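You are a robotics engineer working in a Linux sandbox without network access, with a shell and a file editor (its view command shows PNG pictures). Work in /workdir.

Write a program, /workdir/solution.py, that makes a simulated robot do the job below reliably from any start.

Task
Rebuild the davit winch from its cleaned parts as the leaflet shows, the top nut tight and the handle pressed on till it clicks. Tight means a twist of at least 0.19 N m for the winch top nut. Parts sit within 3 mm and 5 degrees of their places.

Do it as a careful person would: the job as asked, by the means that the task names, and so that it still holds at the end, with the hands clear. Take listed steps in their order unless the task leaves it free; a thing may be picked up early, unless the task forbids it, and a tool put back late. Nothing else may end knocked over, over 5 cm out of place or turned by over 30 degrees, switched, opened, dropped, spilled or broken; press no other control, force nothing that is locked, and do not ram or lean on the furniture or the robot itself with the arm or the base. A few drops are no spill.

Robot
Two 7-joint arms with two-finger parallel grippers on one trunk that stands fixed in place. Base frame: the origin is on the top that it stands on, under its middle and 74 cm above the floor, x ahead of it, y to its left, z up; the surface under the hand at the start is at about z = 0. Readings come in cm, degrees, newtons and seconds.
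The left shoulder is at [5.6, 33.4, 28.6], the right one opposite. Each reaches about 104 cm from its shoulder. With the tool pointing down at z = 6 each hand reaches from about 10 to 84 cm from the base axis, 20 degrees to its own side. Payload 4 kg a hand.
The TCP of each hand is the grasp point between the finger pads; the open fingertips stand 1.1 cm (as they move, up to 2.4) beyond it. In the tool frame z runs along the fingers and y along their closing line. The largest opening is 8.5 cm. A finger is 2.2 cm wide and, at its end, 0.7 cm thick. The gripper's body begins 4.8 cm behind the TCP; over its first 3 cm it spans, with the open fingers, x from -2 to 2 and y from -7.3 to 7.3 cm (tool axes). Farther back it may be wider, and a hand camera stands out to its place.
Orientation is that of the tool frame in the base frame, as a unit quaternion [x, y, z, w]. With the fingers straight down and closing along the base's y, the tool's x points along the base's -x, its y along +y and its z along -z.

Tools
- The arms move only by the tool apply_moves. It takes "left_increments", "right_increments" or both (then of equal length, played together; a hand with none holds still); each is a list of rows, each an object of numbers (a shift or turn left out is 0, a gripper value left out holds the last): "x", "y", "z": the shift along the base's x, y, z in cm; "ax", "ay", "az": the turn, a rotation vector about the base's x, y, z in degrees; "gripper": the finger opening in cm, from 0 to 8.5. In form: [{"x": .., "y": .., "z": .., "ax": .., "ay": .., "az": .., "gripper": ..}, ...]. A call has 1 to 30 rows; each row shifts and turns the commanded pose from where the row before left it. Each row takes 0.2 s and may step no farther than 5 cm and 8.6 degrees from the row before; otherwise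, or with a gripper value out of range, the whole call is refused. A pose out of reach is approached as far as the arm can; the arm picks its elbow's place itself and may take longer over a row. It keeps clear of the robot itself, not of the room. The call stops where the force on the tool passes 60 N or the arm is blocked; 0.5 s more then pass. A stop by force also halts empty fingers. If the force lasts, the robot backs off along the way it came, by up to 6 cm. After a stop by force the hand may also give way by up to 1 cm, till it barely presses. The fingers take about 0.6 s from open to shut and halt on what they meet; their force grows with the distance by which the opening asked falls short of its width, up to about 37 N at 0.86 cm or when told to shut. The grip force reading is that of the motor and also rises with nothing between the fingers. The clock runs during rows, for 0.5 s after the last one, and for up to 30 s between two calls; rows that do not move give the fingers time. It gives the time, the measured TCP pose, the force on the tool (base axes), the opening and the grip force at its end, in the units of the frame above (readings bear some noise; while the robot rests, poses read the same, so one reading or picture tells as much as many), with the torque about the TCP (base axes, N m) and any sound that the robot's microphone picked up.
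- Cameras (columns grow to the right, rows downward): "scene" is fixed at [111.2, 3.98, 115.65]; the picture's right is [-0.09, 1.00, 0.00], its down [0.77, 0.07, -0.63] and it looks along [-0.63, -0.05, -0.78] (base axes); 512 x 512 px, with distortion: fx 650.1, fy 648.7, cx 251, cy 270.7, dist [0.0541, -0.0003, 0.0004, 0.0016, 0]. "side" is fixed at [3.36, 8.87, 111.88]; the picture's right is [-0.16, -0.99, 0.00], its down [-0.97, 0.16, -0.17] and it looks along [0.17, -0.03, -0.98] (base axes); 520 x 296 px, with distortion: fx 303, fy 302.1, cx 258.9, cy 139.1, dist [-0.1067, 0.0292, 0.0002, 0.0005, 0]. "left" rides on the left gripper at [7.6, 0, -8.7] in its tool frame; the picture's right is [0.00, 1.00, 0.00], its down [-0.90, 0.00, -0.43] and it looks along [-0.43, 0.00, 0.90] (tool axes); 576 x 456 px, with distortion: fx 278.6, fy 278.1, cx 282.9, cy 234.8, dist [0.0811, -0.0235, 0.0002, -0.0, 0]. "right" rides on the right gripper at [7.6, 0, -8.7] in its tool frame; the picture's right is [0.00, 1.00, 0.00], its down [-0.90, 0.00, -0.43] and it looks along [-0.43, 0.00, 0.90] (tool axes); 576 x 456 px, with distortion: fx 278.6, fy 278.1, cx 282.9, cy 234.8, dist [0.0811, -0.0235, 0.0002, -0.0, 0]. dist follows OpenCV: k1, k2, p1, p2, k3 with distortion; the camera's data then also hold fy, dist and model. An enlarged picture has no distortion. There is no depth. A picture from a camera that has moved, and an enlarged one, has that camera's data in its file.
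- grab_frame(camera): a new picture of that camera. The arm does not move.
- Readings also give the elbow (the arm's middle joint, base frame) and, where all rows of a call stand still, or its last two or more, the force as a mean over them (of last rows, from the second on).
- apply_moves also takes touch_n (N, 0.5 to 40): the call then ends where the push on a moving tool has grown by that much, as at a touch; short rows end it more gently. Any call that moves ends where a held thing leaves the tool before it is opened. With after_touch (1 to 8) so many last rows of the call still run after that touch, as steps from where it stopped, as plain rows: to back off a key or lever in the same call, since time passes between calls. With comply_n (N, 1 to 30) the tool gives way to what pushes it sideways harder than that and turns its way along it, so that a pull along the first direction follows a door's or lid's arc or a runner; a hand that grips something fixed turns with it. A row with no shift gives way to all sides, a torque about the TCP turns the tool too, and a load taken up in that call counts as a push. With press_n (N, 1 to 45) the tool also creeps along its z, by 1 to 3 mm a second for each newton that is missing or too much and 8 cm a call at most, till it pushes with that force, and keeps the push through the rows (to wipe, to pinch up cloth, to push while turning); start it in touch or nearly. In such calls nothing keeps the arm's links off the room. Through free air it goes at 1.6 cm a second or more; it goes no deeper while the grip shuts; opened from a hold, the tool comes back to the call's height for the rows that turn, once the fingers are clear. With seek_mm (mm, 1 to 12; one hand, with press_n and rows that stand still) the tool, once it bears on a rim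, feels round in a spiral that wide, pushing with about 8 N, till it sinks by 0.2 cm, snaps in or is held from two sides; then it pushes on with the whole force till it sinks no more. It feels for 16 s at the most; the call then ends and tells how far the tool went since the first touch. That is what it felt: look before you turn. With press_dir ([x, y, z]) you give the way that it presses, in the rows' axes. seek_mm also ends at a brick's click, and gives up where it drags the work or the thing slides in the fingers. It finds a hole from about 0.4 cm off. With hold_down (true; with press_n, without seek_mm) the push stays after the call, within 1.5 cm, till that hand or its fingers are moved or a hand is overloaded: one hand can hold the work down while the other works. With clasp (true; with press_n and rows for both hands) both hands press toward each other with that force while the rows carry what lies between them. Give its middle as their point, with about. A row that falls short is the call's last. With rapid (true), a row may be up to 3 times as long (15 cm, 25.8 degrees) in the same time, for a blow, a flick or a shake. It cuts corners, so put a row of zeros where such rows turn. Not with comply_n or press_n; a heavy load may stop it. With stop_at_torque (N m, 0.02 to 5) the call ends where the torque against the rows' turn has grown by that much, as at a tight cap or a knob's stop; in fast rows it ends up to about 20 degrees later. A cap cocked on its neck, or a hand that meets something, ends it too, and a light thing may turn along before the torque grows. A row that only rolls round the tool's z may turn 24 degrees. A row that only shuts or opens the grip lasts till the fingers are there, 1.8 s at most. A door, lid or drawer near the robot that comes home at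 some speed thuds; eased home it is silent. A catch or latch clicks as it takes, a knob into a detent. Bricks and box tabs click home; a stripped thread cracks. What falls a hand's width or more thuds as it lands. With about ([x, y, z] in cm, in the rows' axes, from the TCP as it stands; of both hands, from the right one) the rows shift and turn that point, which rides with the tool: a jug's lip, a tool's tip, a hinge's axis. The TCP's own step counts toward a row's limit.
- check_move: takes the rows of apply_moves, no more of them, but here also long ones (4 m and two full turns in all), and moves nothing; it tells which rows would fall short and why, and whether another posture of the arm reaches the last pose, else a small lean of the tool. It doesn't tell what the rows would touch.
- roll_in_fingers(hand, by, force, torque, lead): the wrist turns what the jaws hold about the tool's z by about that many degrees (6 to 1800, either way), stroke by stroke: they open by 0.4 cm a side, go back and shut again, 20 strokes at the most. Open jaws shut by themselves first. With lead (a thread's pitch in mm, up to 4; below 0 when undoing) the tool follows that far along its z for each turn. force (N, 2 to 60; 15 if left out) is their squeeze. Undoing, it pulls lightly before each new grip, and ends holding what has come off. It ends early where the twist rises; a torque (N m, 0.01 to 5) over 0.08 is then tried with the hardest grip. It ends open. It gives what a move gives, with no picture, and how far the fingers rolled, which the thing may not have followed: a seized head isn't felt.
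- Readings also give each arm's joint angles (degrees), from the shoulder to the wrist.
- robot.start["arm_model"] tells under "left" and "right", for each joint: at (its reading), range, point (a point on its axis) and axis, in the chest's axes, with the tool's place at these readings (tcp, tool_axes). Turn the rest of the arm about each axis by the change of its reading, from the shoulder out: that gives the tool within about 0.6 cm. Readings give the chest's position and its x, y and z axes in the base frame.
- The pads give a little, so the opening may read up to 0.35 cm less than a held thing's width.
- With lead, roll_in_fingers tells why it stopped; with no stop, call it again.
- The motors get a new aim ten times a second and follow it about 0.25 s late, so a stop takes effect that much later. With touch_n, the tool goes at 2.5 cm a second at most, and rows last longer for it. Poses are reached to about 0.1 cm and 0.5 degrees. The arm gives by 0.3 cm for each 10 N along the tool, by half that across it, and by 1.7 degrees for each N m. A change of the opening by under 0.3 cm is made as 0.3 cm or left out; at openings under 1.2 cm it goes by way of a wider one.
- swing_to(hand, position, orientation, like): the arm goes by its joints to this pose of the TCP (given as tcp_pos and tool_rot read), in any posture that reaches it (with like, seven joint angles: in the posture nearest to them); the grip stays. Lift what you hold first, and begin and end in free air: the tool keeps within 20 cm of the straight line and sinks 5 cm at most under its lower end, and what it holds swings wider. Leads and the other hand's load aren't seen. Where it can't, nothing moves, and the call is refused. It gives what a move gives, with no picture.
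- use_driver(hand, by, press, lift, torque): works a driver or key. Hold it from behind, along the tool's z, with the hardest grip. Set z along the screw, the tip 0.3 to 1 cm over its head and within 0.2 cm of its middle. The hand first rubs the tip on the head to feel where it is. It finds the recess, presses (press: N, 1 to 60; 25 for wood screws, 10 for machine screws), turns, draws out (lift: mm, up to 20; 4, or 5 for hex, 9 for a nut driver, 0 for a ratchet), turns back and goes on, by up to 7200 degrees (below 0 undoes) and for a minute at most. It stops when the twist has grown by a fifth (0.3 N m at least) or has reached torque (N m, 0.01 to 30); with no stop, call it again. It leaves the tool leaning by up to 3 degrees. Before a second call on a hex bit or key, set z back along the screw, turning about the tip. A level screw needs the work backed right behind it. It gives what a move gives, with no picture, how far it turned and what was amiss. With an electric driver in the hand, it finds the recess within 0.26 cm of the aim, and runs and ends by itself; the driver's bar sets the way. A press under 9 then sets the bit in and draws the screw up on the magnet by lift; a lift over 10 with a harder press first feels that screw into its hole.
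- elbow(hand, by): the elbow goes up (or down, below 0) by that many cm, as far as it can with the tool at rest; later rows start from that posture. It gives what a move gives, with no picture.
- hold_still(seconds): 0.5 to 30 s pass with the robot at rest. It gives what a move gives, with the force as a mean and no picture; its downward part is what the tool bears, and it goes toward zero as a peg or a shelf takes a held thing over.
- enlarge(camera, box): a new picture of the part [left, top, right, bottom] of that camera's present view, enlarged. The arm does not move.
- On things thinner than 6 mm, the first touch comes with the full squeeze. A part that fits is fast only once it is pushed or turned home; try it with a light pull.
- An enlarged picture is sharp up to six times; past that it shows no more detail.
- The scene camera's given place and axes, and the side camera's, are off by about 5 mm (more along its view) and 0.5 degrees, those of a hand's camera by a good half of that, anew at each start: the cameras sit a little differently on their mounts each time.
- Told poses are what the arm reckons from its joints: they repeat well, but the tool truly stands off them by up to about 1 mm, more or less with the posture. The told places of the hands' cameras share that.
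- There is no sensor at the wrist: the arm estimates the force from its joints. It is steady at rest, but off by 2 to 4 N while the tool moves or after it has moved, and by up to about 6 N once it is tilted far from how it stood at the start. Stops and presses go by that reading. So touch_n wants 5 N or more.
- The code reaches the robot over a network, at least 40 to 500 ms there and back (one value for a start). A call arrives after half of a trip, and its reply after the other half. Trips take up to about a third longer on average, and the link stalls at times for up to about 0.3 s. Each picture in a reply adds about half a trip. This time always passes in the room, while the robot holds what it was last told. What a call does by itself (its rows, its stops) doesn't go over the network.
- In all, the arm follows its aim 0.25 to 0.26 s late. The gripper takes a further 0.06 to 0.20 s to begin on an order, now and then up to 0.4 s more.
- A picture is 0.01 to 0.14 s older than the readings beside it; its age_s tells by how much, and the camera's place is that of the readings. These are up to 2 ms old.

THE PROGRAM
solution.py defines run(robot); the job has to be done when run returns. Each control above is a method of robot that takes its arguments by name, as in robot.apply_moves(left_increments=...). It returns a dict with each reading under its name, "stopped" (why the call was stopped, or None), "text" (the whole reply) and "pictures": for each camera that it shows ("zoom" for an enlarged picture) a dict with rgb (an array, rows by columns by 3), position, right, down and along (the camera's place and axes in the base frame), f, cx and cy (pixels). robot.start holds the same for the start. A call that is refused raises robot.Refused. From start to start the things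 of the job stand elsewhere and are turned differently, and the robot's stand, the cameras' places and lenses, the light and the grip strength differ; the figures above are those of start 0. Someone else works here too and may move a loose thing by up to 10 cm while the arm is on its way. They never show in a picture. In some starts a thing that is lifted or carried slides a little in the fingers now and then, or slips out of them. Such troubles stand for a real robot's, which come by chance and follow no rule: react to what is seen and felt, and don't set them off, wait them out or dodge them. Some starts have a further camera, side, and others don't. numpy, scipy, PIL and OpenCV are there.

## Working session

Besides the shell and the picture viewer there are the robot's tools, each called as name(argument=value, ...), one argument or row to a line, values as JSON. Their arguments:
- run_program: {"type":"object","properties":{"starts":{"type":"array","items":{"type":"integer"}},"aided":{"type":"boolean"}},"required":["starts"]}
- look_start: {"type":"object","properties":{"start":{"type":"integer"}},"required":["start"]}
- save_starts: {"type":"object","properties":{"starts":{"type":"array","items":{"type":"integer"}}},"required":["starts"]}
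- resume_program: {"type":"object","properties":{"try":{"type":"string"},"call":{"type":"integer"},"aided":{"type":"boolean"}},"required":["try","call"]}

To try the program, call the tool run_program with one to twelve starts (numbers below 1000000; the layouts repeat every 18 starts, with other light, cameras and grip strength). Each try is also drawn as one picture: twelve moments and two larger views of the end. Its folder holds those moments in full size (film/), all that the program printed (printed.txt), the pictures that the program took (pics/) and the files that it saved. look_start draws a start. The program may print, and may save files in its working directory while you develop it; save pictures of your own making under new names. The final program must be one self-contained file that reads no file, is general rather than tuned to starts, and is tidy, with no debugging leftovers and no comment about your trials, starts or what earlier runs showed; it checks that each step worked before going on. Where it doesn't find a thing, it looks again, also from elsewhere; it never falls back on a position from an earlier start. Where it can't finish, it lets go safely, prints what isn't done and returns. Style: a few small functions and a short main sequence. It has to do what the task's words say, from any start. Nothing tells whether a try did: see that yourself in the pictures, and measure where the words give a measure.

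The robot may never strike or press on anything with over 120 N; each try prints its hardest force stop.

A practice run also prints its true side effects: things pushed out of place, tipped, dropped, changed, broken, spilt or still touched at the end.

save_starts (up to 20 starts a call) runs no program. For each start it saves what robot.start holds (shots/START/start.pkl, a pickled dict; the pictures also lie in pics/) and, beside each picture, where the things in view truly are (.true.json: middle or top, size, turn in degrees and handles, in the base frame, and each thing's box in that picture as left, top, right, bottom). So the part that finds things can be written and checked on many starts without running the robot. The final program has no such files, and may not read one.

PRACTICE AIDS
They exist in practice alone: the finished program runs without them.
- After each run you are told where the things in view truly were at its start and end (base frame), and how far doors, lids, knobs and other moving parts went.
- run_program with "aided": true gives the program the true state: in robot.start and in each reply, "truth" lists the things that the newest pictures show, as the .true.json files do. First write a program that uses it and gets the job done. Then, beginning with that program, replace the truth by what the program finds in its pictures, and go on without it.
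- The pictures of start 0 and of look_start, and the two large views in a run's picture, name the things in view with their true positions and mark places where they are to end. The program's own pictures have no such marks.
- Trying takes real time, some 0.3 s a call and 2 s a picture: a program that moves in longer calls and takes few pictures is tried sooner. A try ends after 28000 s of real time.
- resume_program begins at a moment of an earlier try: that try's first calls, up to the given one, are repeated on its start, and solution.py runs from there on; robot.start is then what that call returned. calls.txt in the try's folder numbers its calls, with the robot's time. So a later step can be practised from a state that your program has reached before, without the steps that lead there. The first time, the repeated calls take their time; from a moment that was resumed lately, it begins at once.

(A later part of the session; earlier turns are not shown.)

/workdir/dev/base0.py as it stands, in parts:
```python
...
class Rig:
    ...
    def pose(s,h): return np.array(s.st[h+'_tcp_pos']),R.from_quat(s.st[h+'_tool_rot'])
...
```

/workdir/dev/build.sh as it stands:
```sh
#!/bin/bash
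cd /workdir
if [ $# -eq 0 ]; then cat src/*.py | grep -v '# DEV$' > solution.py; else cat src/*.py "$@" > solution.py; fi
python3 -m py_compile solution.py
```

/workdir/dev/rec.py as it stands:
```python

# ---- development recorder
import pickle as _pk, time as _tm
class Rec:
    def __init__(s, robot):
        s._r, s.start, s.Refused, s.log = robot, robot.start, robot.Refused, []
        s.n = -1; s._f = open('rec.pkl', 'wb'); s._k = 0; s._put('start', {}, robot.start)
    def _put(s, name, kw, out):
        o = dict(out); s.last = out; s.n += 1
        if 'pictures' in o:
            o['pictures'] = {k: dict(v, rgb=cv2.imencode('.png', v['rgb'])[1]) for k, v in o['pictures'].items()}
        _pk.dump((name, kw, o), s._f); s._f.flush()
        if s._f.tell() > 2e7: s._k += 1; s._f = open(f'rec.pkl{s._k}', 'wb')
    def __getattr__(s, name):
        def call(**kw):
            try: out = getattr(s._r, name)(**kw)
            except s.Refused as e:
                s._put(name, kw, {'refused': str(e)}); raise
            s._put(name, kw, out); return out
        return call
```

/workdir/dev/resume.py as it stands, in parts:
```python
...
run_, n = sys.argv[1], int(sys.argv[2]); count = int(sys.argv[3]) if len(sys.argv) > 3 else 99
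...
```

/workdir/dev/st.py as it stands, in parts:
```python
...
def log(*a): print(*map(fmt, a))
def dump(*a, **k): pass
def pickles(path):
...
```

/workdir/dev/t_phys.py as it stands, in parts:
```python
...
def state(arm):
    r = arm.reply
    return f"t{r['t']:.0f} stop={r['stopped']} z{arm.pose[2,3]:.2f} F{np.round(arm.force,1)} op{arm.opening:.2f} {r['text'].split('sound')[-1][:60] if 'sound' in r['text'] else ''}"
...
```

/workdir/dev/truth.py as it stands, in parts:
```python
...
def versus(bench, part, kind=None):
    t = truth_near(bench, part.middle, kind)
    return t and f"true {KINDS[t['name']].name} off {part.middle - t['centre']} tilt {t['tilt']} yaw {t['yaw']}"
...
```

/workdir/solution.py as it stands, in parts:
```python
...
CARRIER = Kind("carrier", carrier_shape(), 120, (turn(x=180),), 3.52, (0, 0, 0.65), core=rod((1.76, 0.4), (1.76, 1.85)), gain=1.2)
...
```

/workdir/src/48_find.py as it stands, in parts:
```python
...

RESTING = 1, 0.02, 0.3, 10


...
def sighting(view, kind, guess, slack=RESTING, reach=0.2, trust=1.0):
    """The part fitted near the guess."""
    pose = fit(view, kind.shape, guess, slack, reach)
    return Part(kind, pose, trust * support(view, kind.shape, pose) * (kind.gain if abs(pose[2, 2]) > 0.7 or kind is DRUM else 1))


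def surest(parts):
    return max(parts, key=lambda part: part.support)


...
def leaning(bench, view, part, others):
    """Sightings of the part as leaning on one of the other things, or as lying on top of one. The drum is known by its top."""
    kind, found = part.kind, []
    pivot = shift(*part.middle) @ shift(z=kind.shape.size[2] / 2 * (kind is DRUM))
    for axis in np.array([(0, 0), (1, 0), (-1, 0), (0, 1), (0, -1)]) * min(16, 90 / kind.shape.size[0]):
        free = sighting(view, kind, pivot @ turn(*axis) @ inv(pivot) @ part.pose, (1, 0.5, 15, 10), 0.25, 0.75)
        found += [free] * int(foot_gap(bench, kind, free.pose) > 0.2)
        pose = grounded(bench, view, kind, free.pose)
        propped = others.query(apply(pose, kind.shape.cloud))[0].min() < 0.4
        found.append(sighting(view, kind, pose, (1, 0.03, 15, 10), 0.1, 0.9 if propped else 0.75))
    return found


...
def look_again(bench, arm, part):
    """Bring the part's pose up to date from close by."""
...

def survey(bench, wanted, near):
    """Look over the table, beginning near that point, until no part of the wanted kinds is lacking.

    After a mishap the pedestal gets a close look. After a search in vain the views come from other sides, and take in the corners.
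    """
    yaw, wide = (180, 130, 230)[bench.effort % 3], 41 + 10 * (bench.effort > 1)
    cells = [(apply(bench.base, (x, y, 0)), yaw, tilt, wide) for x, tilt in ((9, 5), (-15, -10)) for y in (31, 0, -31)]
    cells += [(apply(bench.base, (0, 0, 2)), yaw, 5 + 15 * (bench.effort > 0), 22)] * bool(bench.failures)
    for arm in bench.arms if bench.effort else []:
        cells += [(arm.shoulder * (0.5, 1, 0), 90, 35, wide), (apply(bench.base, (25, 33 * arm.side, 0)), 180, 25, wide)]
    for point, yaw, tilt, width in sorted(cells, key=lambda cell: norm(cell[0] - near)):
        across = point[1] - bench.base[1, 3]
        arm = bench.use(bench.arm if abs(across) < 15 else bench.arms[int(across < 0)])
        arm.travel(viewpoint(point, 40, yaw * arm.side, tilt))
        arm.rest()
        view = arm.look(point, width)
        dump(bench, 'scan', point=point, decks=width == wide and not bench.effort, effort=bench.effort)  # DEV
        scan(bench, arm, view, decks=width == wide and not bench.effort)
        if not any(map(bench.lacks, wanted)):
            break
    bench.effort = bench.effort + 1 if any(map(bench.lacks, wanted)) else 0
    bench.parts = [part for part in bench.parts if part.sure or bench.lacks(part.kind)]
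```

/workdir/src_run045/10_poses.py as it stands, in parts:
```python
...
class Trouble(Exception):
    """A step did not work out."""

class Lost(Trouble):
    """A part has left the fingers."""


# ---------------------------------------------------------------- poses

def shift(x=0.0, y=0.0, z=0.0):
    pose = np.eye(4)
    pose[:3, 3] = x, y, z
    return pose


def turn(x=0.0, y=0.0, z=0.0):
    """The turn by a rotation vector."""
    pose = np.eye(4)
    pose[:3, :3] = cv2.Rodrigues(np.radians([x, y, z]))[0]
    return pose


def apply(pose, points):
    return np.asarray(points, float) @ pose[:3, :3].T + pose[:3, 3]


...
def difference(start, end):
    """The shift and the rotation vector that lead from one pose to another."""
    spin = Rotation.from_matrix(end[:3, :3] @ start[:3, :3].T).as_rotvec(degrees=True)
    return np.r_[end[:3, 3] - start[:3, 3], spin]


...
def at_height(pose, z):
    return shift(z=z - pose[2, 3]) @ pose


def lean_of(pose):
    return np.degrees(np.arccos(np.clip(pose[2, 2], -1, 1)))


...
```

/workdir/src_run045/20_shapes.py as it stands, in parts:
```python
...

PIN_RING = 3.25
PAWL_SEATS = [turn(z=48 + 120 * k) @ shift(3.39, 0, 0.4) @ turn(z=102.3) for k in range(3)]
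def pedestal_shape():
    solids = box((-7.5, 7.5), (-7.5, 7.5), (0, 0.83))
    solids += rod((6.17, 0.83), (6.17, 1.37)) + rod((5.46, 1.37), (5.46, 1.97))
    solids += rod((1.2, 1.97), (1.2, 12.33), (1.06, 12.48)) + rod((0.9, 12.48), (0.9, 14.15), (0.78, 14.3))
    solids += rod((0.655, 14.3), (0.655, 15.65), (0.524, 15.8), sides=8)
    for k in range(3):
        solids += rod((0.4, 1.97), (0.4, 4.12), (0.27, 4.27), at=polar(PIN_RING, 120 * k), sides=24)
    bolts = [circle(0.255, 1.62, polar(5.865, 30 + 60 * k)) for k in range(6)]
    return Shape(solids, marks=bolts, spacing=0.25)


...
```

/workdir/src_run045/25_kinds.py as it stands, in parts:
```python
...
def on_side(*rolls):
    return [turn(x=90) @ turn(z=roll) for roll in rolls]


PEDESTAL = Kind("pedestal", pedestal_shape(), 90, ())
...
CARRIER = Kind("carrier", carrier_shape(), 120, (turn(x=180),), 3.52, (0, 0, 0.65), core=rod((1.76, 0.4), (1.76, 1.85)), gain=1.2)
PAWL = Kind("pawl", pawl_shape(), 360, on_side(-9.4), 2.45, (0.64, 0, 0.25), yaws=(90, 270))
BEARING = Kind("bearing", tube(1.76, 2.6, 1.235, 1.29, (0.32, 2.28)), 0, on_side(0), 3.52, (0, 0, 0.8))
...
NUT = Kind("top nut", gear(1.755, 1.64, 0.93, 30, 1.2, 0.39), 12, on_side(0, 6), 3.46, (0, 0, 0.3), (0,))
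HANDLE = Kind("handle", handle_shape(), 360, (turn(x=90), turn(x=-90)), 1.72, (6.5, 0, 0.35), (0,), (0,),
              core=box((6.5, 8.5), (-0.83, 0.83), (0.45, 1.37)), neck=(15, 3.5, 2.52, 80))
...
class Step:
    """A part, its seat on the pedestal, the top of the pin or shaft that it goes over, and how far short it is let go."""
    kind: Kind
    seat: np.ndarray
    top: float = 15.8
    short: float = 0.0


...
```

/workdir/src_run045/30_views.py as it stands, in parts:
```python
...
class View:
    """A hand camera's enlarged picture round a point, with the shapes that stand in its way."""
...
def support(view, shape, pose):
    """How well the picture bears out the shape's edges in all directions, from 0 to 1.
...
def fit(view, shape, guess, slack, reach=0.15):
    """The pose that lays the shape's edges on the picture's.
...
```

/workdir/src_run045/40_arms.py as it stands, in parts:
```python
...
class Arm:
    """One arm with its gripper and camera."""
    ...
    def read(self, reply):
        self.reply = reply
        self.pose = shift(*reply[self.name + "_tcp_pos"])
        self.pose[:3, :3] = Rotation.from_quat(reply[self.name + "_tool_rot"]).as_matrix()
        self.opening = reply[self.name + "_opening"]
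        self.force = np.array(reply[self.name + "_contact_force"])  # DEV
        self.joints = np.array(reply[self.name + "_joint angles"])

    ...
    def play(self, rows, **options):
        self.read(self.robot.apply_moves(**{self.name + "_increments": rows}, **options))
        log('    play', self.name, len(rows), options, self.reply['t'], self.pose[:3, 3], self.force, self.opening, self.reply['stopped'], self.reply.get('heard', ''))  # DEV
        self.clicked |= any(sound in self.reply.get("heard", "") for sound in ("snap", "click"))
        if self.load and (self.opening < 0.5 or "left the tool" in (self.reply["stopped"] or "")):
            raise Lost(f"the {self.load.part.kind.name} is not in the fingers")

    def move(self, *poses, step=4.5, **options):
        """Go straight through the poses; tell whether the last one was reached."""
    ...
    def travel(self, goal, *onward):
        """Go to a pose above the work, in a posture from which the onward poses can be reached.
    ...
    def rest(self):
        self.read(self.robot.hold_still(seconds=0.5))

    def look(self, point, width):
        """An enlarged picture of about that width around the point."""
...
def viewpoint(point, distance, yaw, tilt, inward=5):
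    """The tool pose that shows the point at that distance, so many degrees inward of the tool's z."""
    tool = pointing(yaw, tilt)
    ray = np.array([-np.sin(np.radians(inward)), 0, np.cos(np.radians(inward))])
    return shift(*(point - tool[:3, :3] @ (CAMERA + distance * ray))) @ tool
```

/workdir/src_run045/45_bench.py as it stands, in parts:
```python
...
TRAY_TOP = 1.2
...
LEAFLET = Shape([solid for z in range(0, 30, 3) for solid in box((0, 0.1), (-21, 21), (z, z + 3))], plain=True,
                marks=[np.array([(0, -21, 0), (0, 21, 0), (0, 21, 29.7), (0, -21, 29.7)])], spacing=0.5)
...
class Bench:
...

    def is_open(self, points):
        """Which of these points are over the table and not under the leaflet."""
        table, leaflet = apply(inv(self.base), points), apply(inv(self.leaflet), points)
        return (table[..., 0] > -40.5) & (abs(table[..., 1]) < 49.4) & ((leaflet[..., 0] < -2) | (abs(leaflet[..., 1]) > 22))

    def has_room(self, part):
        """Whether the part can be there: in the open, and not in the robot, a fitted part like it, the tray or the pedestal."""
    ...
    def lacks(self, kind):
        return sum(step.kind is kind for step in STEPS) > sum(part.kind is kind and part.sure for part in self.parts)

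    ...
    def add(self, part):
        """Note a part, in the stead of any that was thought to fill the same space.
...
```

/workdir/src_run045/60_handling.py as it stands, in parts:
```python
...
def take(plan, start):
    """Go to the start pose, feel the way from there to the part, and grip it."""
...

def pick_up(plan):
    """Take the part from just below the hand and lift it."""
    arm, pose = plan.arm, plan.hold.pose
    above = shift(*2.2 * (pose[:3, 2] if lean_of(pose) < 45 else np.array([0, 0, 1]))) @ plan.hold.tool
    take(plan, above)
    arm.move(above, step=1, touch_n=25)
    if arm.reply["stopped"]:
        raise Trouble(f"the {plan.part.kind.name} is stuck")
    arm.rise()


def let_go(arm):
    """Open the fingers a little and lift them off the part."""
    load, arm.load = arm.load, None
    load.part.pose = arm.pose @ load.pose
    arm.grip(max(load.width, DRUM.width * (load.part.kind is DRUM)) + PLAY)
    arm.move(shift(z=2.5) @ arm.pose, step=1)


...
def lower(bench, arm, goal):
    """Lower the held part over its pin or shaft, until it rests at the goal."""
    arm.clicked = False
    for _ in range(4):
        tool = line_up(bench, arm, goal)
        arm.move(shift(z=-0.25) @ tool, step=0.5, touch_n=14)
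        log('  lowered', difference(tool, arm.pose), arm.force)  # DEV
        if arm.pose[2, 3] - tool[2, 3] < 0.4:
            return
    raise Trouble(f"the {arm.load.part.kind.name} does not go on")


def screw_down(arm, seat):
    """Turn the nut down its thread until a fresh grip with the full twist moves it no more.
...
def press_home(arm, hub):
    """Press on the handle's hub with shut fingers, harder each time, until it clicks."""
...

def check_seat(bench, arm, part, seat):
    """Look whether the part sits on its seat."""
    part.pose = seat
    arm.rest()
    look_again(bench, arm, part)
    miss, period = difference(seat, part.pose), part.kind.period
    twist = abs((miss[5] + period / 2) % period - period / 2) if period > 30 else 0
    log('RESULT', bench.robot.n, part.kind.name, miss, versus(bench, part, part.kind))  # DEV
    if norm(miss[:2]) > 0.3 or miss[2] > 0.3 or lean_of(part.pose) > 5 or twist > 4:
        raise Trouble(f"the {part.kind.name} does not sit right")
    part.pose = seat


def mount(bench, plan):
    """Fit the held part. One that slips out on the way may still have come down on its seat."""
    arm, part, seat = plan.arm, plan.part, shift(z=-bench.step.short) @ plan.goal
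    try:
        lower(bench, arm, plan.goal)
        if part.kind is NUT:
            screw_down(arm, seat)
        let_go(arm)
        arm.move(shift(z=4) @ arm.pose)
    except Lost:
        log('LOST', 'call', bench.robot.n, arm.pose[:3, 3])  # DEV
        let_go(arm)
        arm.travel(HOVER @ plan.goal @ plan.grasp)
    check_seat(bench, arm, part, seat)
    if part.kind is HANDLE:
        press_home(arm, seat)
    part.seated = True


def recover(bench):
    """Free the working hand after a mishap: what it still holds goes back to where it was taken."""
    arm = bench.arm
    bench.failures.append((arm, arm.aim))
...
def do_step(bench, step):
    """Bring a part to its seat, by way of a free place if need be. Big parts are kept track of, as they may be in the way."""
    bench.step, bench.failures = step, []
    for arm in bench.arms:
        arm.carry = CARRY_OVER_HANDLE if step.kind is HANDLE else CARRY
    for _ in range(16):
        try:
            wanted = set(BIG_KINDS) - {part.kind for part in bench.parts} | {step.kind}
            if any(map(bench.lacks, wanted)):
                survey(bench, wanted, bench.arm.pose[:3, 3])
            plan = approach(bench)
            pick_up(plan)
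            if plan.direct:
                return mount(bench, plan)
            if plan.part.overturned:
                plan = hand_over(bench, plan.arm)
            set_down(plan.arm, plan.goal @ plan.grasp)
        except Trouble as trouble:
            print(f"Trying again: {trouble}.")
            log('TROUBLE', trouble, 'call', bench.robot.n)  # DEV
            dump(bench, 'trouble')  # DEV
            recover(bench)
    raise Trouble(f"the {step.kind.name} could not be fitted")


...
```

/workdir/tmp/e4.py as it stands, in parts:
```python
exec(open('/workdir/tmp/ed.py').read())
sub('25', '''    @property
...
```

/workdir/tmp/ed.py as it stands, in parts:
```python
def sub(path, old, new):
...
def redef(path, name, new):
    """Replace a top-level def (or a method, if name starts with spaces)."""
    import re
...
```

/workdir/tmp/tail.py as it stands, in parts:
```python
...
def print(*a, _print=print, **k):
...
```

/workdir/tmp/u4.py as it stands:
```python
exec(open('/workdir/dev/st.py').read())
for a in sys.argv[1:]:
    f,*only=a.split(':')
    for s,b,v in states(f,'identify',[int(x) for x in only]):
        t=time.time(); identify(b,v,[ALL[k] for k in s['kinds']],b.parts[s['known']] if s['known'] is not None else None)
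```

View /workdir/tmp/a.png

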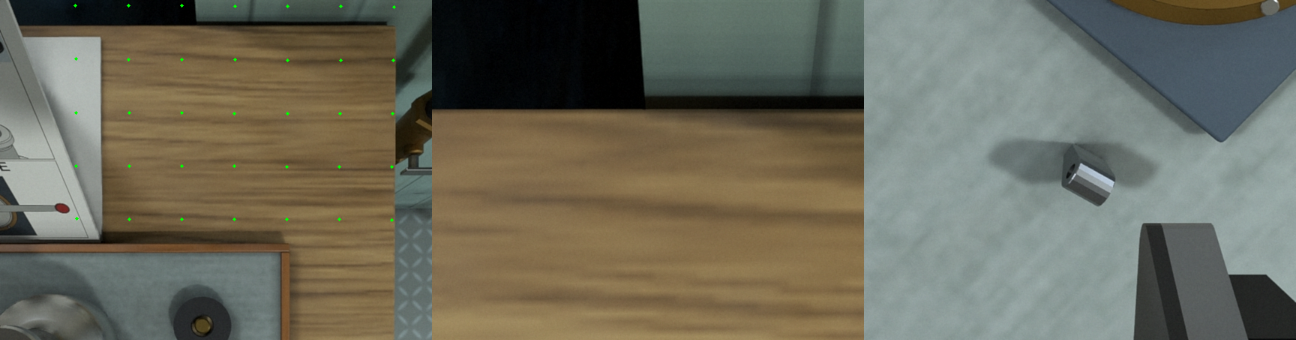

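```bash
cd /workdir && export OMP_NUM_THREADS=1; python3 - <<'EOF'
exec(open('tmp/ed.py').read())
sub('25','on_side(-9.4), 2.45','on_side(-9.4) + [turn(y=90)], 2.45')
redef('45','    is_open','''
    def is_open(self, points):
        """Which of these points are over the table, and neither under the leaflet nor near the machines behind it."""
        (x, y, _), leaflet = np.moveaxis(apply(inv(self.base), points), -1, 0), apply(inv(self.leaflet), points)
        return (x > -40.5) & (x < 25) & (abs(y) < 49.4) & ((leaflet[..., 0] < -2) | (abs(leaflet[..., 1]) > 22))
''')
sub('48','''def survey(bench''','''def search_shaft(bench, arm):
    """Look whether the next part has caught on the shaft, above its seat."""
    kind, point = bench.step.kind, apply(bench.base, (0, 0, 11))
    arm.travel(viewpoint(point, 30, 180 * arm.side, 25))
    arm.rest()
    view, slack = arm.look(point, 20), (0.2, 0.5, 8, 10)
    dump(bench, 'shaft', point=point)  # DEV
    view.screens.append((PEDESTAL.shape, bench.base))
    found = [sighting(view, kind, bench.base @ at_height(bench.step.seat, z), slack, 0.3) for z in np.arange(16, bench.step.seat[2, 3], -0.5)]
    found = [sighting(view, kind, part.pose @ turn(*lean) @ turn(z=yaw), slack, 0.3)
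             for part in sorted(found, key=lambda part: -part.support)[:4] for lean in 10 * LEANS
             for yaw in np.arange(0, kind.period or 1, min(kind.period / 2 or 1, 20))]
    log('  shaft', bench.robot.n, kind.name, *[(p.support, apply(inv(bench.base), p.pose[:3, 3]), lean_of(p.pose)) for p in [surest(found)]], versus(bench, surest(found), kind))  # DEV
    bench.add(surest(found))


def survey(bench''')
sub('48','''RESTING = 1, 0.02, 0.3, 10
''','''RESTING, LEANS = (1, 0.02, 0.3, 10), np.array([(0, 0), (1, 0), (-1, 0), (0, 1), (0, -1)])
''')
sub('48','for axis in np.array([(0, 0), (1, 0), (-1, 0), (0, 1), (0, -1)]) * min','for axis in LEANS * min')
sub('60','''    above = shift(*2.2 * (pose[:3, 2] if lean_of(pose) < 45 else np.array([0, 0, 1]))) @ plan.hold.tool
    take(plan, above)
    arm.move(above, step=1, touch_n=25)''','''    take(plan, shift(*2.2 * (pose[:3, 2] if lean_of(pose) < 45 else np.array([0, 0, 1]))) @ plan.hold.tool)
    arm.move(shift(z=2.2) @ plan.hold.tool, step=1, touch_n=25)''')
sub('60','''            if any(map(bench.lacks, wanted)):
                survey''','''            if bench.failures and bench.lacks(step.kind) and step.top == SHAFT_TOP:
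                search_shaft(bench, bench.arm)
            if any(map(bench.lacks, wanted)):
                survey''')
sub('25','top: float = 15.8','top: float = SHAFT_TOP')
sub('20','PIN_RING = 3.25','PIN_RING, SHAFT_TOP = 3.25, 15.8')
sub('20','(0.524, 15.8)','(0.524, SHAFT_TOP)')
EOF
python3 tmp/u4.py 045_start110:1180:1237:1250:493:608 | cut -c1-150
cat > tmp/extra.py <<'EOF'
_recover = recover
def recover(bench, n=[0]):
    _recover(bench); n[0] += 1
    if n[0] > 4: raise SystemExit
_survey = survey
def survey(bench, *a, n=[0]):
    n[0] += 1
    if n[0] == 1: raise Trouble('test')
    _survey(bench, *a)
EOF
python3 dev/resume.py 045_start111 605 1 tmp/extra.py
```

```text
  found 493 pawl 0.42 [ 39.75 -11.79   3.71] lean 89 yaw -22 true small gear off [ 0.85 -3.19 -0.19] tilt 0 yaw 138.0 | pawlL:0.39 pawl:0.25 pawlL:0.3
  found nothing [ 74.09 -40.     1.  ]
  found 1180 pawl 0.64 [30.88  2.44  2.41] lean 90 yaw 10 true pawl off [-0.12 -0.06  0.01] tilt 90 yaw 147.0 | pawlL:0.64 pawlL:0.63 pawl:0.23 ev 2.3
  found 1237 pawl 0.65 [30.89  2.47  2.41] lean 90 yaw 10 true pawl off [-0.11 -0.03  0.01] tilt 90 yaw 147.0 | pawlL:0.65 pawlL:0.64 pawl:0.23 ev 2.3
  found 1250 pawl 0.67 [30.98  2.48  2.41] lean 90 yaw 8 true pawl off [-0.02 -0.02  0.01] tilt 90 yaw 147.0 | pawlL:0.67 pawlL:0.67 pawl:0.21 ev 2.72
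call 605
```

```bash
cd /workdir && export OMP_NUM_THREADS=1; python3 - <<'EOF'
exec(open('tmp/ed.py').read())
redef('48','search_shaft','''
def search_seat(bench, arm):
    """Look whether a lost part has come down on its seat, or has caught on the pin or shaft above it."""
    step, seat, slack = bench.step, bench.base @ bench.step.seat, (0.2, 0.5, 8, 10)
    kind, top = step.kind, TRAY_TOP + step.top
    point = np.r_[seat[:2, 3], (seat[2, 3] + top) / 2 + 1]
    arm.travel(viewpoint(point, 32, 180 * arm.side, 25 if step.top == SHAFT_TOP else -5))
    arm.rest()
    view = arm.look(point, max(kind.shape.size) + 12)
    dump(bench, 'shaft', point=point)  # DEV
    view.screens.append((PEDESTAL.shape, bench.base))
    found = [sighting(view, kind, at_height(seat, z), slack, 0.3) for z in np.arange(seat[2, 3], top, 0.5)]
    found += [sighting(view, kind, part.pose @ turn(*lean) @ turn(z=yaw), slack, 0.3)
              for part in sorted(found, key=lambda part: -part.support)[:3] for lean in 10 * LEANS
              for yaw in np.arange(0, kind.period or 1, min(kind.period / 2 or 1, 20))]
    log('  shaft', bench.robot.n, kind.name, *[(p.support, p.pose[:3, 3] - seat[:3, 3], lean_of(p.pose)) for p in [surest(found)]], versus(bench, surest(found), kind))  # DEV
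    if surest(found).pose[2, 3] > seat[2, 3] - 0.3:
        bench.add(surest(found))
''')
sub('10','''class Lost(Trouble):
    """A part has left the fingers."""


''','')
sub('40','raise Lost(','raise Trouble(')
redef('60','check_seat','''
def sits_on(part, seat):
    miss, period = difference(seat, part.pose), part.kind.period
    twist = abs((miss[5] + period / 2) % period - period / 2) if period > 30 else 0
    return norm(miss[:2]) < 0.3 and miss[2] < 0.3 and lean_of(part.pose) < 5 and twist < 4
''')
redef('60','mount','''
def mount(bench, plan):
    """Fit the part, unless it has fallen on its seat, and look whether it sits there."""
    arm, part, seat = plan.arm, plan.part, shift(z=-bench.step.short) @ plan.goal
    arm.clicked = False
    if part.kind is NUT or not sits_on(part, seat):
        pick_up(plan)
        lower(bench, arm, plan.goal)
        if part.kind is NUT:
            screw_down(arm, seat)
        let_go(arm)
        arm.move(shift(z=4) @ arm.pose)
        arm.rest()
        part.pose = seat
        look_again(bench, arm, part)
    log('RESULT', bench.robot.n, part.kind.name, difference(seat, part.pose), versus(bench, part, part.kind))  # DEV
    if not sits_on(part, seat):
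        raise Trouble(f"the {part.kind.name} does not sit right")
    if part.kind is HANDLE:
        press_home(arm, seat)
    part.pose, part.seated = seat, True
''')
sub('60','''rests at the goal."""
    arm.clicked = False
''','''rests at the goal."""
''')
sub('60','''            if bench.failures and bench.lacks(step.kind) and step.top == SHAFT_TOP:
                search_shaft(bench, bench.arm)
''','''            if bench.failures and bench.lacks(step.kind):
                search_seat(bench, bench.arm)
''')
sub('60','''            pick_up(plan)
            if plan.direct:
                return mount(bench, plan)
''','''            if plan.direct:
                return mount(bench, plan)
            pick_up(plan)
''')
EOF
grep -n "Lost" src/*.py; python3 dev/resume.py 045_start111 605 1 tmp/extra.py
```

```text
call 605
```

resume_program(
  try="045_start111",
  call=605,
  aided=true,
)

```text
start 111: the program ran to its end; ended at 1244 s after 34 calls; force stops 0; side effects: none; picture: runs/046_start111/film.png
truly, at the start (base frame, cm): large winch gear middle [25.6, 15.4, 1.9], turned -90.0 degrees; small winch gear middle [21.1, 26.9, 1.9], turned -164.0 degrees; small winch gear middle [30.9, 38.2, 1.9], turned -150.0 degrees; small winch gear middle [20.9, 36.2, 1.9], turned 44.0 degrees; gear carrier middle [44.1, 17.9, 2.2], turned -78.0 degrees; winch pawl middle [47.5, 4.8, 1.9], turned 15.0 degrees; winch pawl middle [17.0, 21.4, 0.7], turned -118.0 degrees; winch pawl middle [30.6, 34.6, 1.9], turned -7.0 degrees; roller bearing middle [42.1, 31.4, 2.5], turned 16.0 degrees; bearing spacer middle [48.8, 37.7, 2.0], turned 168.0 degrees; roller bearing middle [42.8, 38.1, 2.5], turned -67.0 degrees; winch drum middle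 [43.1, -17.6, 6.4], turned -90.0 degrees; winch top plate middle [45.6, -30.6, 2.3], turned -90.0 degrees; winch top nut middle [37.1, -30.6, 1.8], turned -90.0 degrees; winch handle middle [25.6, -21.1, 4.9], turned -90.0 degrees; winch pedestal middle [35.6, 1.4, 9.1], turned -90.0 degrees
truly, at the end (base frame, cm): large winch gear middle [35.5, 1.4, 3.9], turned -109.0 degrees; small winch gear middle [38.8, 1.4, 3.9], turned -154.0 degrees; small winch gear middle [34.0, 4.3, 3.9], turned 64.0 degrees; small winch gear middle [34.0, -1.4, 3.9], turned -56.0 degrees; gear carrier middle [35.5, 1.4, 5.6], turned -90.0 degrees; winch pawl middle [37.3, 4.2, 5.8], turned 151.0 degrees; winch pawl middle [37.2, -1.5, 5.8], turned 31.0 degrees; roller bearing middle [35.6, 1.4, 7.8], turned -8.0 degrees; bearing spacer middle [35.6, 1.4, 9.9], turned -166.0 degrees; roller bearing middle [35.5, 1.4, 12.0], turned -46.0 degrees; winch drum middle [35.6, 1.4, 8.4], turned -88.0 degrees; winch top plate middle [35.6, 1.4, 13.9], turned -94.0 degrees; winch top nut middle [37.1, -30.6, 1.8], turned -90.0 degrees; winch handle middle [25.6, -21.1, 4.9], turned -90.0 degrees; winch pedestal middle [35.6, 1.4, 9.1], turned -90.0 degrees; winch work board middle [35.6, 1.4, 1.4], turned -90.0 degrees
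Trying again: test.
done
```

```bash
cd /workdir && grep -v "^    play" runs/046_start111/log.txt | cut -c1-170; python3 dev/resume.py 045_start112 315 1 tmp/extra.py; cat >> solution.py <<'EOF'
def prepare(bench): bench.parts = [p for p in bench.parts if p.kind is not CARRIER]
EOF
```

```text
TROUBLE test call 2
  shaft 6 top plate (0.79 [ 0.04 -0.03  1.15] 26.63) true top plate off [ 0.06  0.   -0.19] tilt 29 yaw -94.0
PLAN direct top plate right 1.10 [35.56  1.4  15.01] tilt 27 w 5.20 yaw 175 -180 [35.61  1.41 16.12] call 6 t 1210.10
  found 10 top plate 0.55 [35.49  1.43 15.01] lean 27 yaw -4 true top plate off [-0.01  0.03 -0.19] tilt 29 yaw -94.0 | top pla:0.55 top pla:0.08 top pla:0.03 ev 8.70
  gripped 5.19 5.20
  held 24 top plate 0.66 [ 0.14 -0.04  0.06  0.57 -1.73 -0.05] true top plate off [ 0.03  0.07 -0.09] tilt 2 yaw -90.0
  base [ 0.03 -0.    0.01 -0.01  0.   -0.39] 0.50
  lowered [-0.09  0.04 -0.27  0.09  0.19  0.07] [ 0.1 -0.3  1.5]
  found 34 top plate 0.86 [35.63  1.36 13.86] lean 0 yaw -3 true top plate off [ 0.03 -0.04 -0.04] tilt 0 yaw -94.0 | top pla:0.86 top pla:0.09 top pla:0.06 ev 15.17
RESULT 34 top plate [ 0.02 -0.05 -0.02  0.14 -0.35 -2.88] true top plate off [ 0.03 -0.04 -0.04] tilt 0 yaw -94.0
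call 315
```

resume_program(
  try="045_start112",
  call=312,
  aided=true,
)

```text
start 112: the program ran to its end; ended at 756 s after 29 calls; force stops 0; side effects: none; picture: runs/047_start112/film.png
truly, at the start (base frame, cm): large winch gear middle [25.6, 15.4, 1.9], turned -90.0 degrees; small winch gear middle [16.7, 33.0, 0.7], turned 23.0 degrees; small winch gear middle [25.9, 40.0, 2.2], turned 163.0 degrees; small winch gear middle [31.4, 25.9, 1.9], turned 14.0 degrees; gear carrier middle [44.1, 17.9, 2.2], turned -78.0 degrees; winch pawl middle [49.4, 9.7, 1.9], turned 21.0 degrees; winch pawl middle [20.2, 26.6, 1.9], turned 47.0 degrees; winch pawl middle [15.7, 38.0, 0.5], turned -68.0 degrees; roller bearing middle [47.7, 29.6, 2.5], turned -55.0 degrees; bearing spacer middle [32.8, 35.4, 2.0], turned 9.0 degrees; roller bearing middle [41.6, 39.4, 2.7], turned -149.0 degrees; winch drum middle [44.8, -12.1, 6.4], turned 176.0 degrees; winch top plate middle [45.6, -30.6, 2.3], turned -90.0 degrees; winch top nut middle [35.6, -25.1, 1.8], turned 119.0 degrees; winch handle middle [25.6, -21.1, 4.9], turned -90.0 degrees; winch pedestal middle [35.6, 1.4, 9.1], turned -90.0 degrees
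truly, at the end (base frame, cm): large winch gear middle [35.6, 1.4, 3.9], turned 124.0 degrees; small winch gear middle [34.0, -1.4, 3.9], turned 79.0 degrees; small winch gear middle [34.0, 4.2, 3.9], turned -4.0 degrees; small winch gear middle [38.9, 1.4, 3.9], turned 3.0 degrees; gear carrier middle [35.6, 1.4, 5.6], turned -90.0 degrees; winch pawl middle [49.4, 9.7, 1.9], turned 21.0 degrees; winch pawl middle [20.2, 26.6, 1.9], turned 47.0 degrees; winch pawl middle [15.7, 38.0, 0.5], turned -68.0 degrees; roller bearing middle [47.7, 29.6, 2.5], turned -55.0 degrees; bearing spacer middle [32.8, 35.4, 2.0], turned 9.0 degrees; roller bearing middle [41.6, 39.4, 2.7], turned -149.0 degrees; winch drum middle [44.8, -12.1, 6.4], turned 176.0 degrees; winch top plate middle [45.6, -30.6, 2.3], turned -90.0 degrees; winch top nut middle [35.6, -25.1, 1.8], turned 119.0 degrees; winch handle middle [25.6, -21.1, 4.9], turned -90.0 degrees; winch pedestal middle [35.6, 1.4, 9.1], turned -90.0 degrees
Trying again: test.
done
```

```bash
cd /workdir && export OMP_NUM_THREADS=1; grep -v "^    play" runs/047_start112/log.txt | cut -c1-130 | head -3; for s in 108 109 113 114 115 119 120 121 123; do echo "== $s $(grep -E '^TROUBLE|^SHORT|^SWING|blocked|passed its' runs/045_start$s/log.txt | grep -v 'not where' | sed -E 's/TROUBLE //; s/^(SHORT|SWING).*/\1/; s/.*(blocked[^;]*);.*/\1/' | tr '\n' '|' | cut -c1-420)"; done; cat > tmp/b8.py <<'EOF'
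exec(open('/workdir/dev/st.py').read())
for f in sys.argv[1:]:
    calls=[]
    for c in pickles(f'/workdir/runs/{f}/rec.pkl'):
        calls.append(c)
        if len(calls)>37: break
    s=next(pickles(f'/workdir/runs/{f}/state.pkl')); start=calls[0][2]
    arm=Arm(types.SimpleNamespace(start=start),'left'); arm.read(calls[35][2]); arm.mount=s['mounts'][0]
    pic=dict(calls[36][2]['pictures']['zoom']); pic['rgb']=cv2.imdecode(pic['rgb'],1); view=View(arm,pic,(55,0,8)); t=time.time()
    poses=[fit(view,LEAFLET,s['base']@shift(x,y,-TRAY_TOP)@turn(y=29.5),(1,.05,1,2),.7) for x in (18.5,21.5,24.5) for y in np.arange(-24,25,1.5)]
    print(f,f'{time.time()-t:.1f}s',sorted({(round(support(view,LEAFLET,p),2).item(),round(p[0,3]-s['base'][0,3]),round(p[1,3])) for p in poses})[::-1][:5])
EOF
python3 tmp/b8.py 033_start104 045_start108 045_start109 045_start113 045_start119 045_start120 045_start121 045_start123 033_start116
```

```text
TROUBLE test call 2
  shaft 6 carrier (0.88 [ 0.04 -0.04  8.28] 10.20) true carrier off [ 0.12  0.11 -0.01] tilt 10 yaw -89.0
PLAN direct carrier left 2.01 [35.52  1.41 13.79] tilt 44 w 3.52 yaw 60 60 [36.35  2.74  7.52] call 6 t 711.60
== 108 the small gear is not in the fingers call 168|the small gear is not in the fingers call 192|the bearing is not in the fingers call 575|the handle is not in the fingers call 860|
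== 109 the large gear is not in the fingers call 107|the carrier is not in the fingers call 360|the carrier is not in the fingers call 378|the bearing is not in the fingers call 585|the spacer does not sit right call 675|the handle is not in the fingers call 917|
== 113 blocked (arm near the robot's body)|the fingers met something at the small gear call 219|the spacer does not sit right call 444|the top plate is not in the fingers call 552|
== 114 the small gear is not in the fingers call 212|the pawl does not sit right call 339|the bearing is not in the fingers call 529|
== 115 the carrier is not in the fingers call 264|the bearing is not in the fingers call 484|
== 119 the small gear is not in the fingers call 212|the fingers met something at the small gear call 231|the pawl is not in the fingers call 348|SHORT|SWING|
== 120 the spacer is not in the fingers call 411|the bearing is not in the fingers call 459|no bearing is within reach call 502|the drum is not in the fingers call 604|the top nut is not in the fingers call 727|the handle is not in the fingers call 834|
== 121 the small gear is not in the fingers call 155|the spacer does not sit right call 440|
== 123 no pawl is within reach call 377|SHORT|the top plate does not sit right call 769|no top plate is within reach call 769|the handle is not in the fingers call 910|
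033_start104 1.1s [(0.78, 25, 0), (0.46, 21, 25), (0.42, 25, -1), (0.42, 25, -17), (0.41, 19, 24)]
045_start108 1.1s [(0.51, 19, 0), (0.37, 24, -33), (0.37, 18, -32), (0.36, 18, -8), (0.35, 18, -16)]
045_start109 1.0s [(0.61, 19, 0), (0.54, 18, -17), (0.49, 19, 25), (0.41, 25, -17), (0.38, 25, 25)]
045_start113 1.0s [(0.6, 19, -12), (0.43, 19, 13), (0.41, 19, -29), (0.39, 25, 13), (0.39, 19, -29)]
045_start119 1.0s [(0.59, 18, -5), (0.37, 25, -8), (0.36, 25, -1), (0.35, 18, 12), (0.35, 18, -30)]
045_start120 1.0s [(0.6, 19, -5), (0.43, 18, -21), (0.43, 18, -22), (0.41, 19, -5), (0.39, 24, 20)]
045_start121 1.0s [(0.59, 18, -5), (0.54, 19, 21), (0.54, 18, -4), (0.42, 18, -21), (0.39, 18, -21)]
045_start123 1.0s [(0.57, 18, 1), (0.51, 18, 26), (0.49, 19, 1), (0.36, 19, -16), (0.34, 18, 18)]
033_start116 1.1s [(0.58, 18, -1), (0.57, 18, -1), (0.55, 18, 0), (0.47, 25, 25), (0.47, 18, -17)]
```

```bash
cd /workdir && ls && wc -l src/*.py && cat dev/build.sh && grep -n "def find_leaflet" -A40 src/48_find.py
```

```text
__pycache__
dev
pics
runs
shots
solution.py
src
src_run023
src_run029
src_run031
src_run032
src_run035
src_run045
start0
tmp
   90 src/10_poses.py
  180 src/20_shapes.py
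   93 src/25_kinds.py
  208 src/30_views.py
  257 src/40_arms.py
   85 src/45_bench.py
  226 src/48_find.py
  209 src/50_plan.py
  260 src/60_handling.py
 1608 total
#!/bin/bash
cd /workdir
if [ $# -eq 0 ]; then cat src/*.py | grep -v '# DEV$' > solution.py; else cat src/*.py "$@" > solution.py; fi
python3 -m py_compile solution.py
42:def find_leaflet(bench, arm):
43-    """Note where the leaflet stands behind the tray, so as to keep clear of it."""
44-    point = apply(bench.base, (22, 0, 8))
45-    arm.travel(viewpoint(point, 47, 180 * arm.side, 28, 15))
46-    arm.rest()
47-    view = arm.look(point, 100)
48-    poses = [fit(view, LEAFLET, bench.base @ shift(18.55, y, -TRAY_TOP) @ turn(y=29.5), (1, 0.05, 1, 2), 0.7)
49-             for y in np.arange(-25, 25, 1.0)]
50-    bench.leaflet = max(poses, key=lambda pose: support(view, LEAFLET, pose))
51-    log('leaflet', bench.robot.n, difference(np.eye(4), bench.leaflet), sorted({(round(support(view, LEAFLET, pose), 2).item(), round(pose[1, 3])) for pose in poses})[::-1][:8])  # DEV
52-
53-
54-def get_bearings(bench):
55-    """Find the pedestal and the leaflet, and calibrate both cameras."""
56-    arm = bench.use(bench.arms[1])
57-    for y, yaw in (0, -180), (-15, -150), (15, -210), (0, -120):
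58-        try:
59-            point = np.array([42, y, TRAY_TOP])
60-            arm.travel(viewpoint(point, 45, yaw, 5))
61-            bench.base = spot_pedestal(arm.look(point - (7, 0, 0), 50))
62-            calibrate(bench, arm)
63-            calibrate(bench, bench.arms[0])
64-            return find_leaflet(bench, bench.arms[0])
65-        except Trouble:
66-            bench.use(arm)
67-    raise Trouble("the pedestal was not found")
68-
69-
70-def sighting(view, kind, guess, slack=RESTING, reach=0.2, trust=1.0):
71-    """The part fitted near the guess."""
72-    pose = fit(view, kind.shape, guess, slack, reach)
73-    return Part(kind, pose, trust * support(view, kind.shape, pose) * (kind.gain if abs(pose[2, 2]) > 0.7 or kind is DRUM else 1))
74-
75-
76-def surest(parts):
77-    return max(parts, key=lambda part: part.support)
78-
79-
80-def edge_length(view, part):
81-    return visible_edges(view, part.kind.shape, part.pose)[2].sum()
82-
```

```bash
cd /workdir && cat tmp/b8.py; cat tmp/ed.py; cat dev/drop.py
```

```text
exec(open('/workdir/dev/st.py').read())
for f in sys.argv[1:]:
    calls=[]
    for c in pickles(f'/workdir/runs/{f}/rec.pkl'):
        calls.append(c)
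        if len(calls)>37: break
    s=next(pickles(f'/workdir/runs/{f}/state.pkl')); start=calls[0][2]
    arm=Arm(types.SimpleNamespace(start=start),'left'); arm.read(calls[35][2]); arm.mount=s['mounts'][0]
    pic=dict(calls[36][2]['pictures']['zoom']); pic['rgb']=cv2.imdecode(pic['rgb'],1); view=View(arm,pic,(55,0,8)); t=time.time()
    poses=[fit(view,LEAFLET,s['base']@shift(x,y,-TRAY_TOP)@turn(y=29.5),(1,.05,1,2),.7) for x in (18.5,21.5,24.5) for y in np.arange(-24,25,1.5)]
    print(f,f'{time.time()-t:.1f}s',sorted({(round(support(view,LEAFLET,p),2).item(),round(p[0,3]-s['base'][0,3]),round(p[1,3])) for p in poses})[::-1][:5])
def sub(path, old, new):
    path = '/workdir/src/' + [f for f in __import__('os').listdir('/workdir/src') if f.startswith(path)][0]
    s = open(path).read(); assert s.count(old) == 1, (path, old, s.count(old)); open(path, 'w').write(s.replace(old, new))
def redef(path, name, new):
    """Replace a top-level def (or a method, if name starts with spaces)."""
    import re
    path = '/workdir/src/' + [f for f in __import__('os').listdir('/workdir/src') if f.startswith(path)][0]
    s = open(path).read(); ind = name[:len(name) - len(name.lstrip())]
    m = re.search(r'^' + ind + r'def ' + name.strip() + r'\(.*\n(?:\n*' + ind + r'    .*\n)*', s, re.M); assert m, name
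    open(path, 'w').write(s[:m.start()] + new.lstrip('\n') + s[m.end():])

# ---- development: drop parts at random while they are carried
_play, _drops = Arm.play, {}
CHANCE = {'large gear': .4, 'small gear': .15, 'carrier': .7, 'pawl': .15, 'bearing': .35, 'spacer': .5, 'drum': .7, 'top plate': .7, 'top nut': .6, 'handle': .7}
def _faulty(self, rows, **options):
    rng = _drops.setdefault('rng', np.random.default_rng(int(self.lens['rgb'].sum()) + SALT))
    load = self.load
    if load and _drops.get('load') is not load:
        name = load.part.kind.name
        _drops['load'], _drops['left'] = load, rng.integers(5, 30) if rng.random() < CHANCE[name] * 0.2 ** _drops.get(name, 0) else 10 ** 6
    if load:
        k = _drops['left']; _drops['left'] -= len(rows)
        if 0 <= k < len(rows) and not options:
            rows = [dict(row) for row in rows[:k + 2]]; rows[k]['gripper'] = min(8.5, load.width + 0.5)
            _play(self, rows); _drops[load.part.kind.name] = _drops.get(load.part.kind.name, 0) + 1
            log('DROP', load.part.kind.name, self.robot.n, self.pose[:3, 3])
            return _play(self, [{'gripper': 0.0}])
    _play(self, rows, **options)
Arm.play, SALT = _faulty, 0
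def print(*a, _print=print, **k):
    if not str(a[0]).startswith('Trying'): _print(*a, **k)
```

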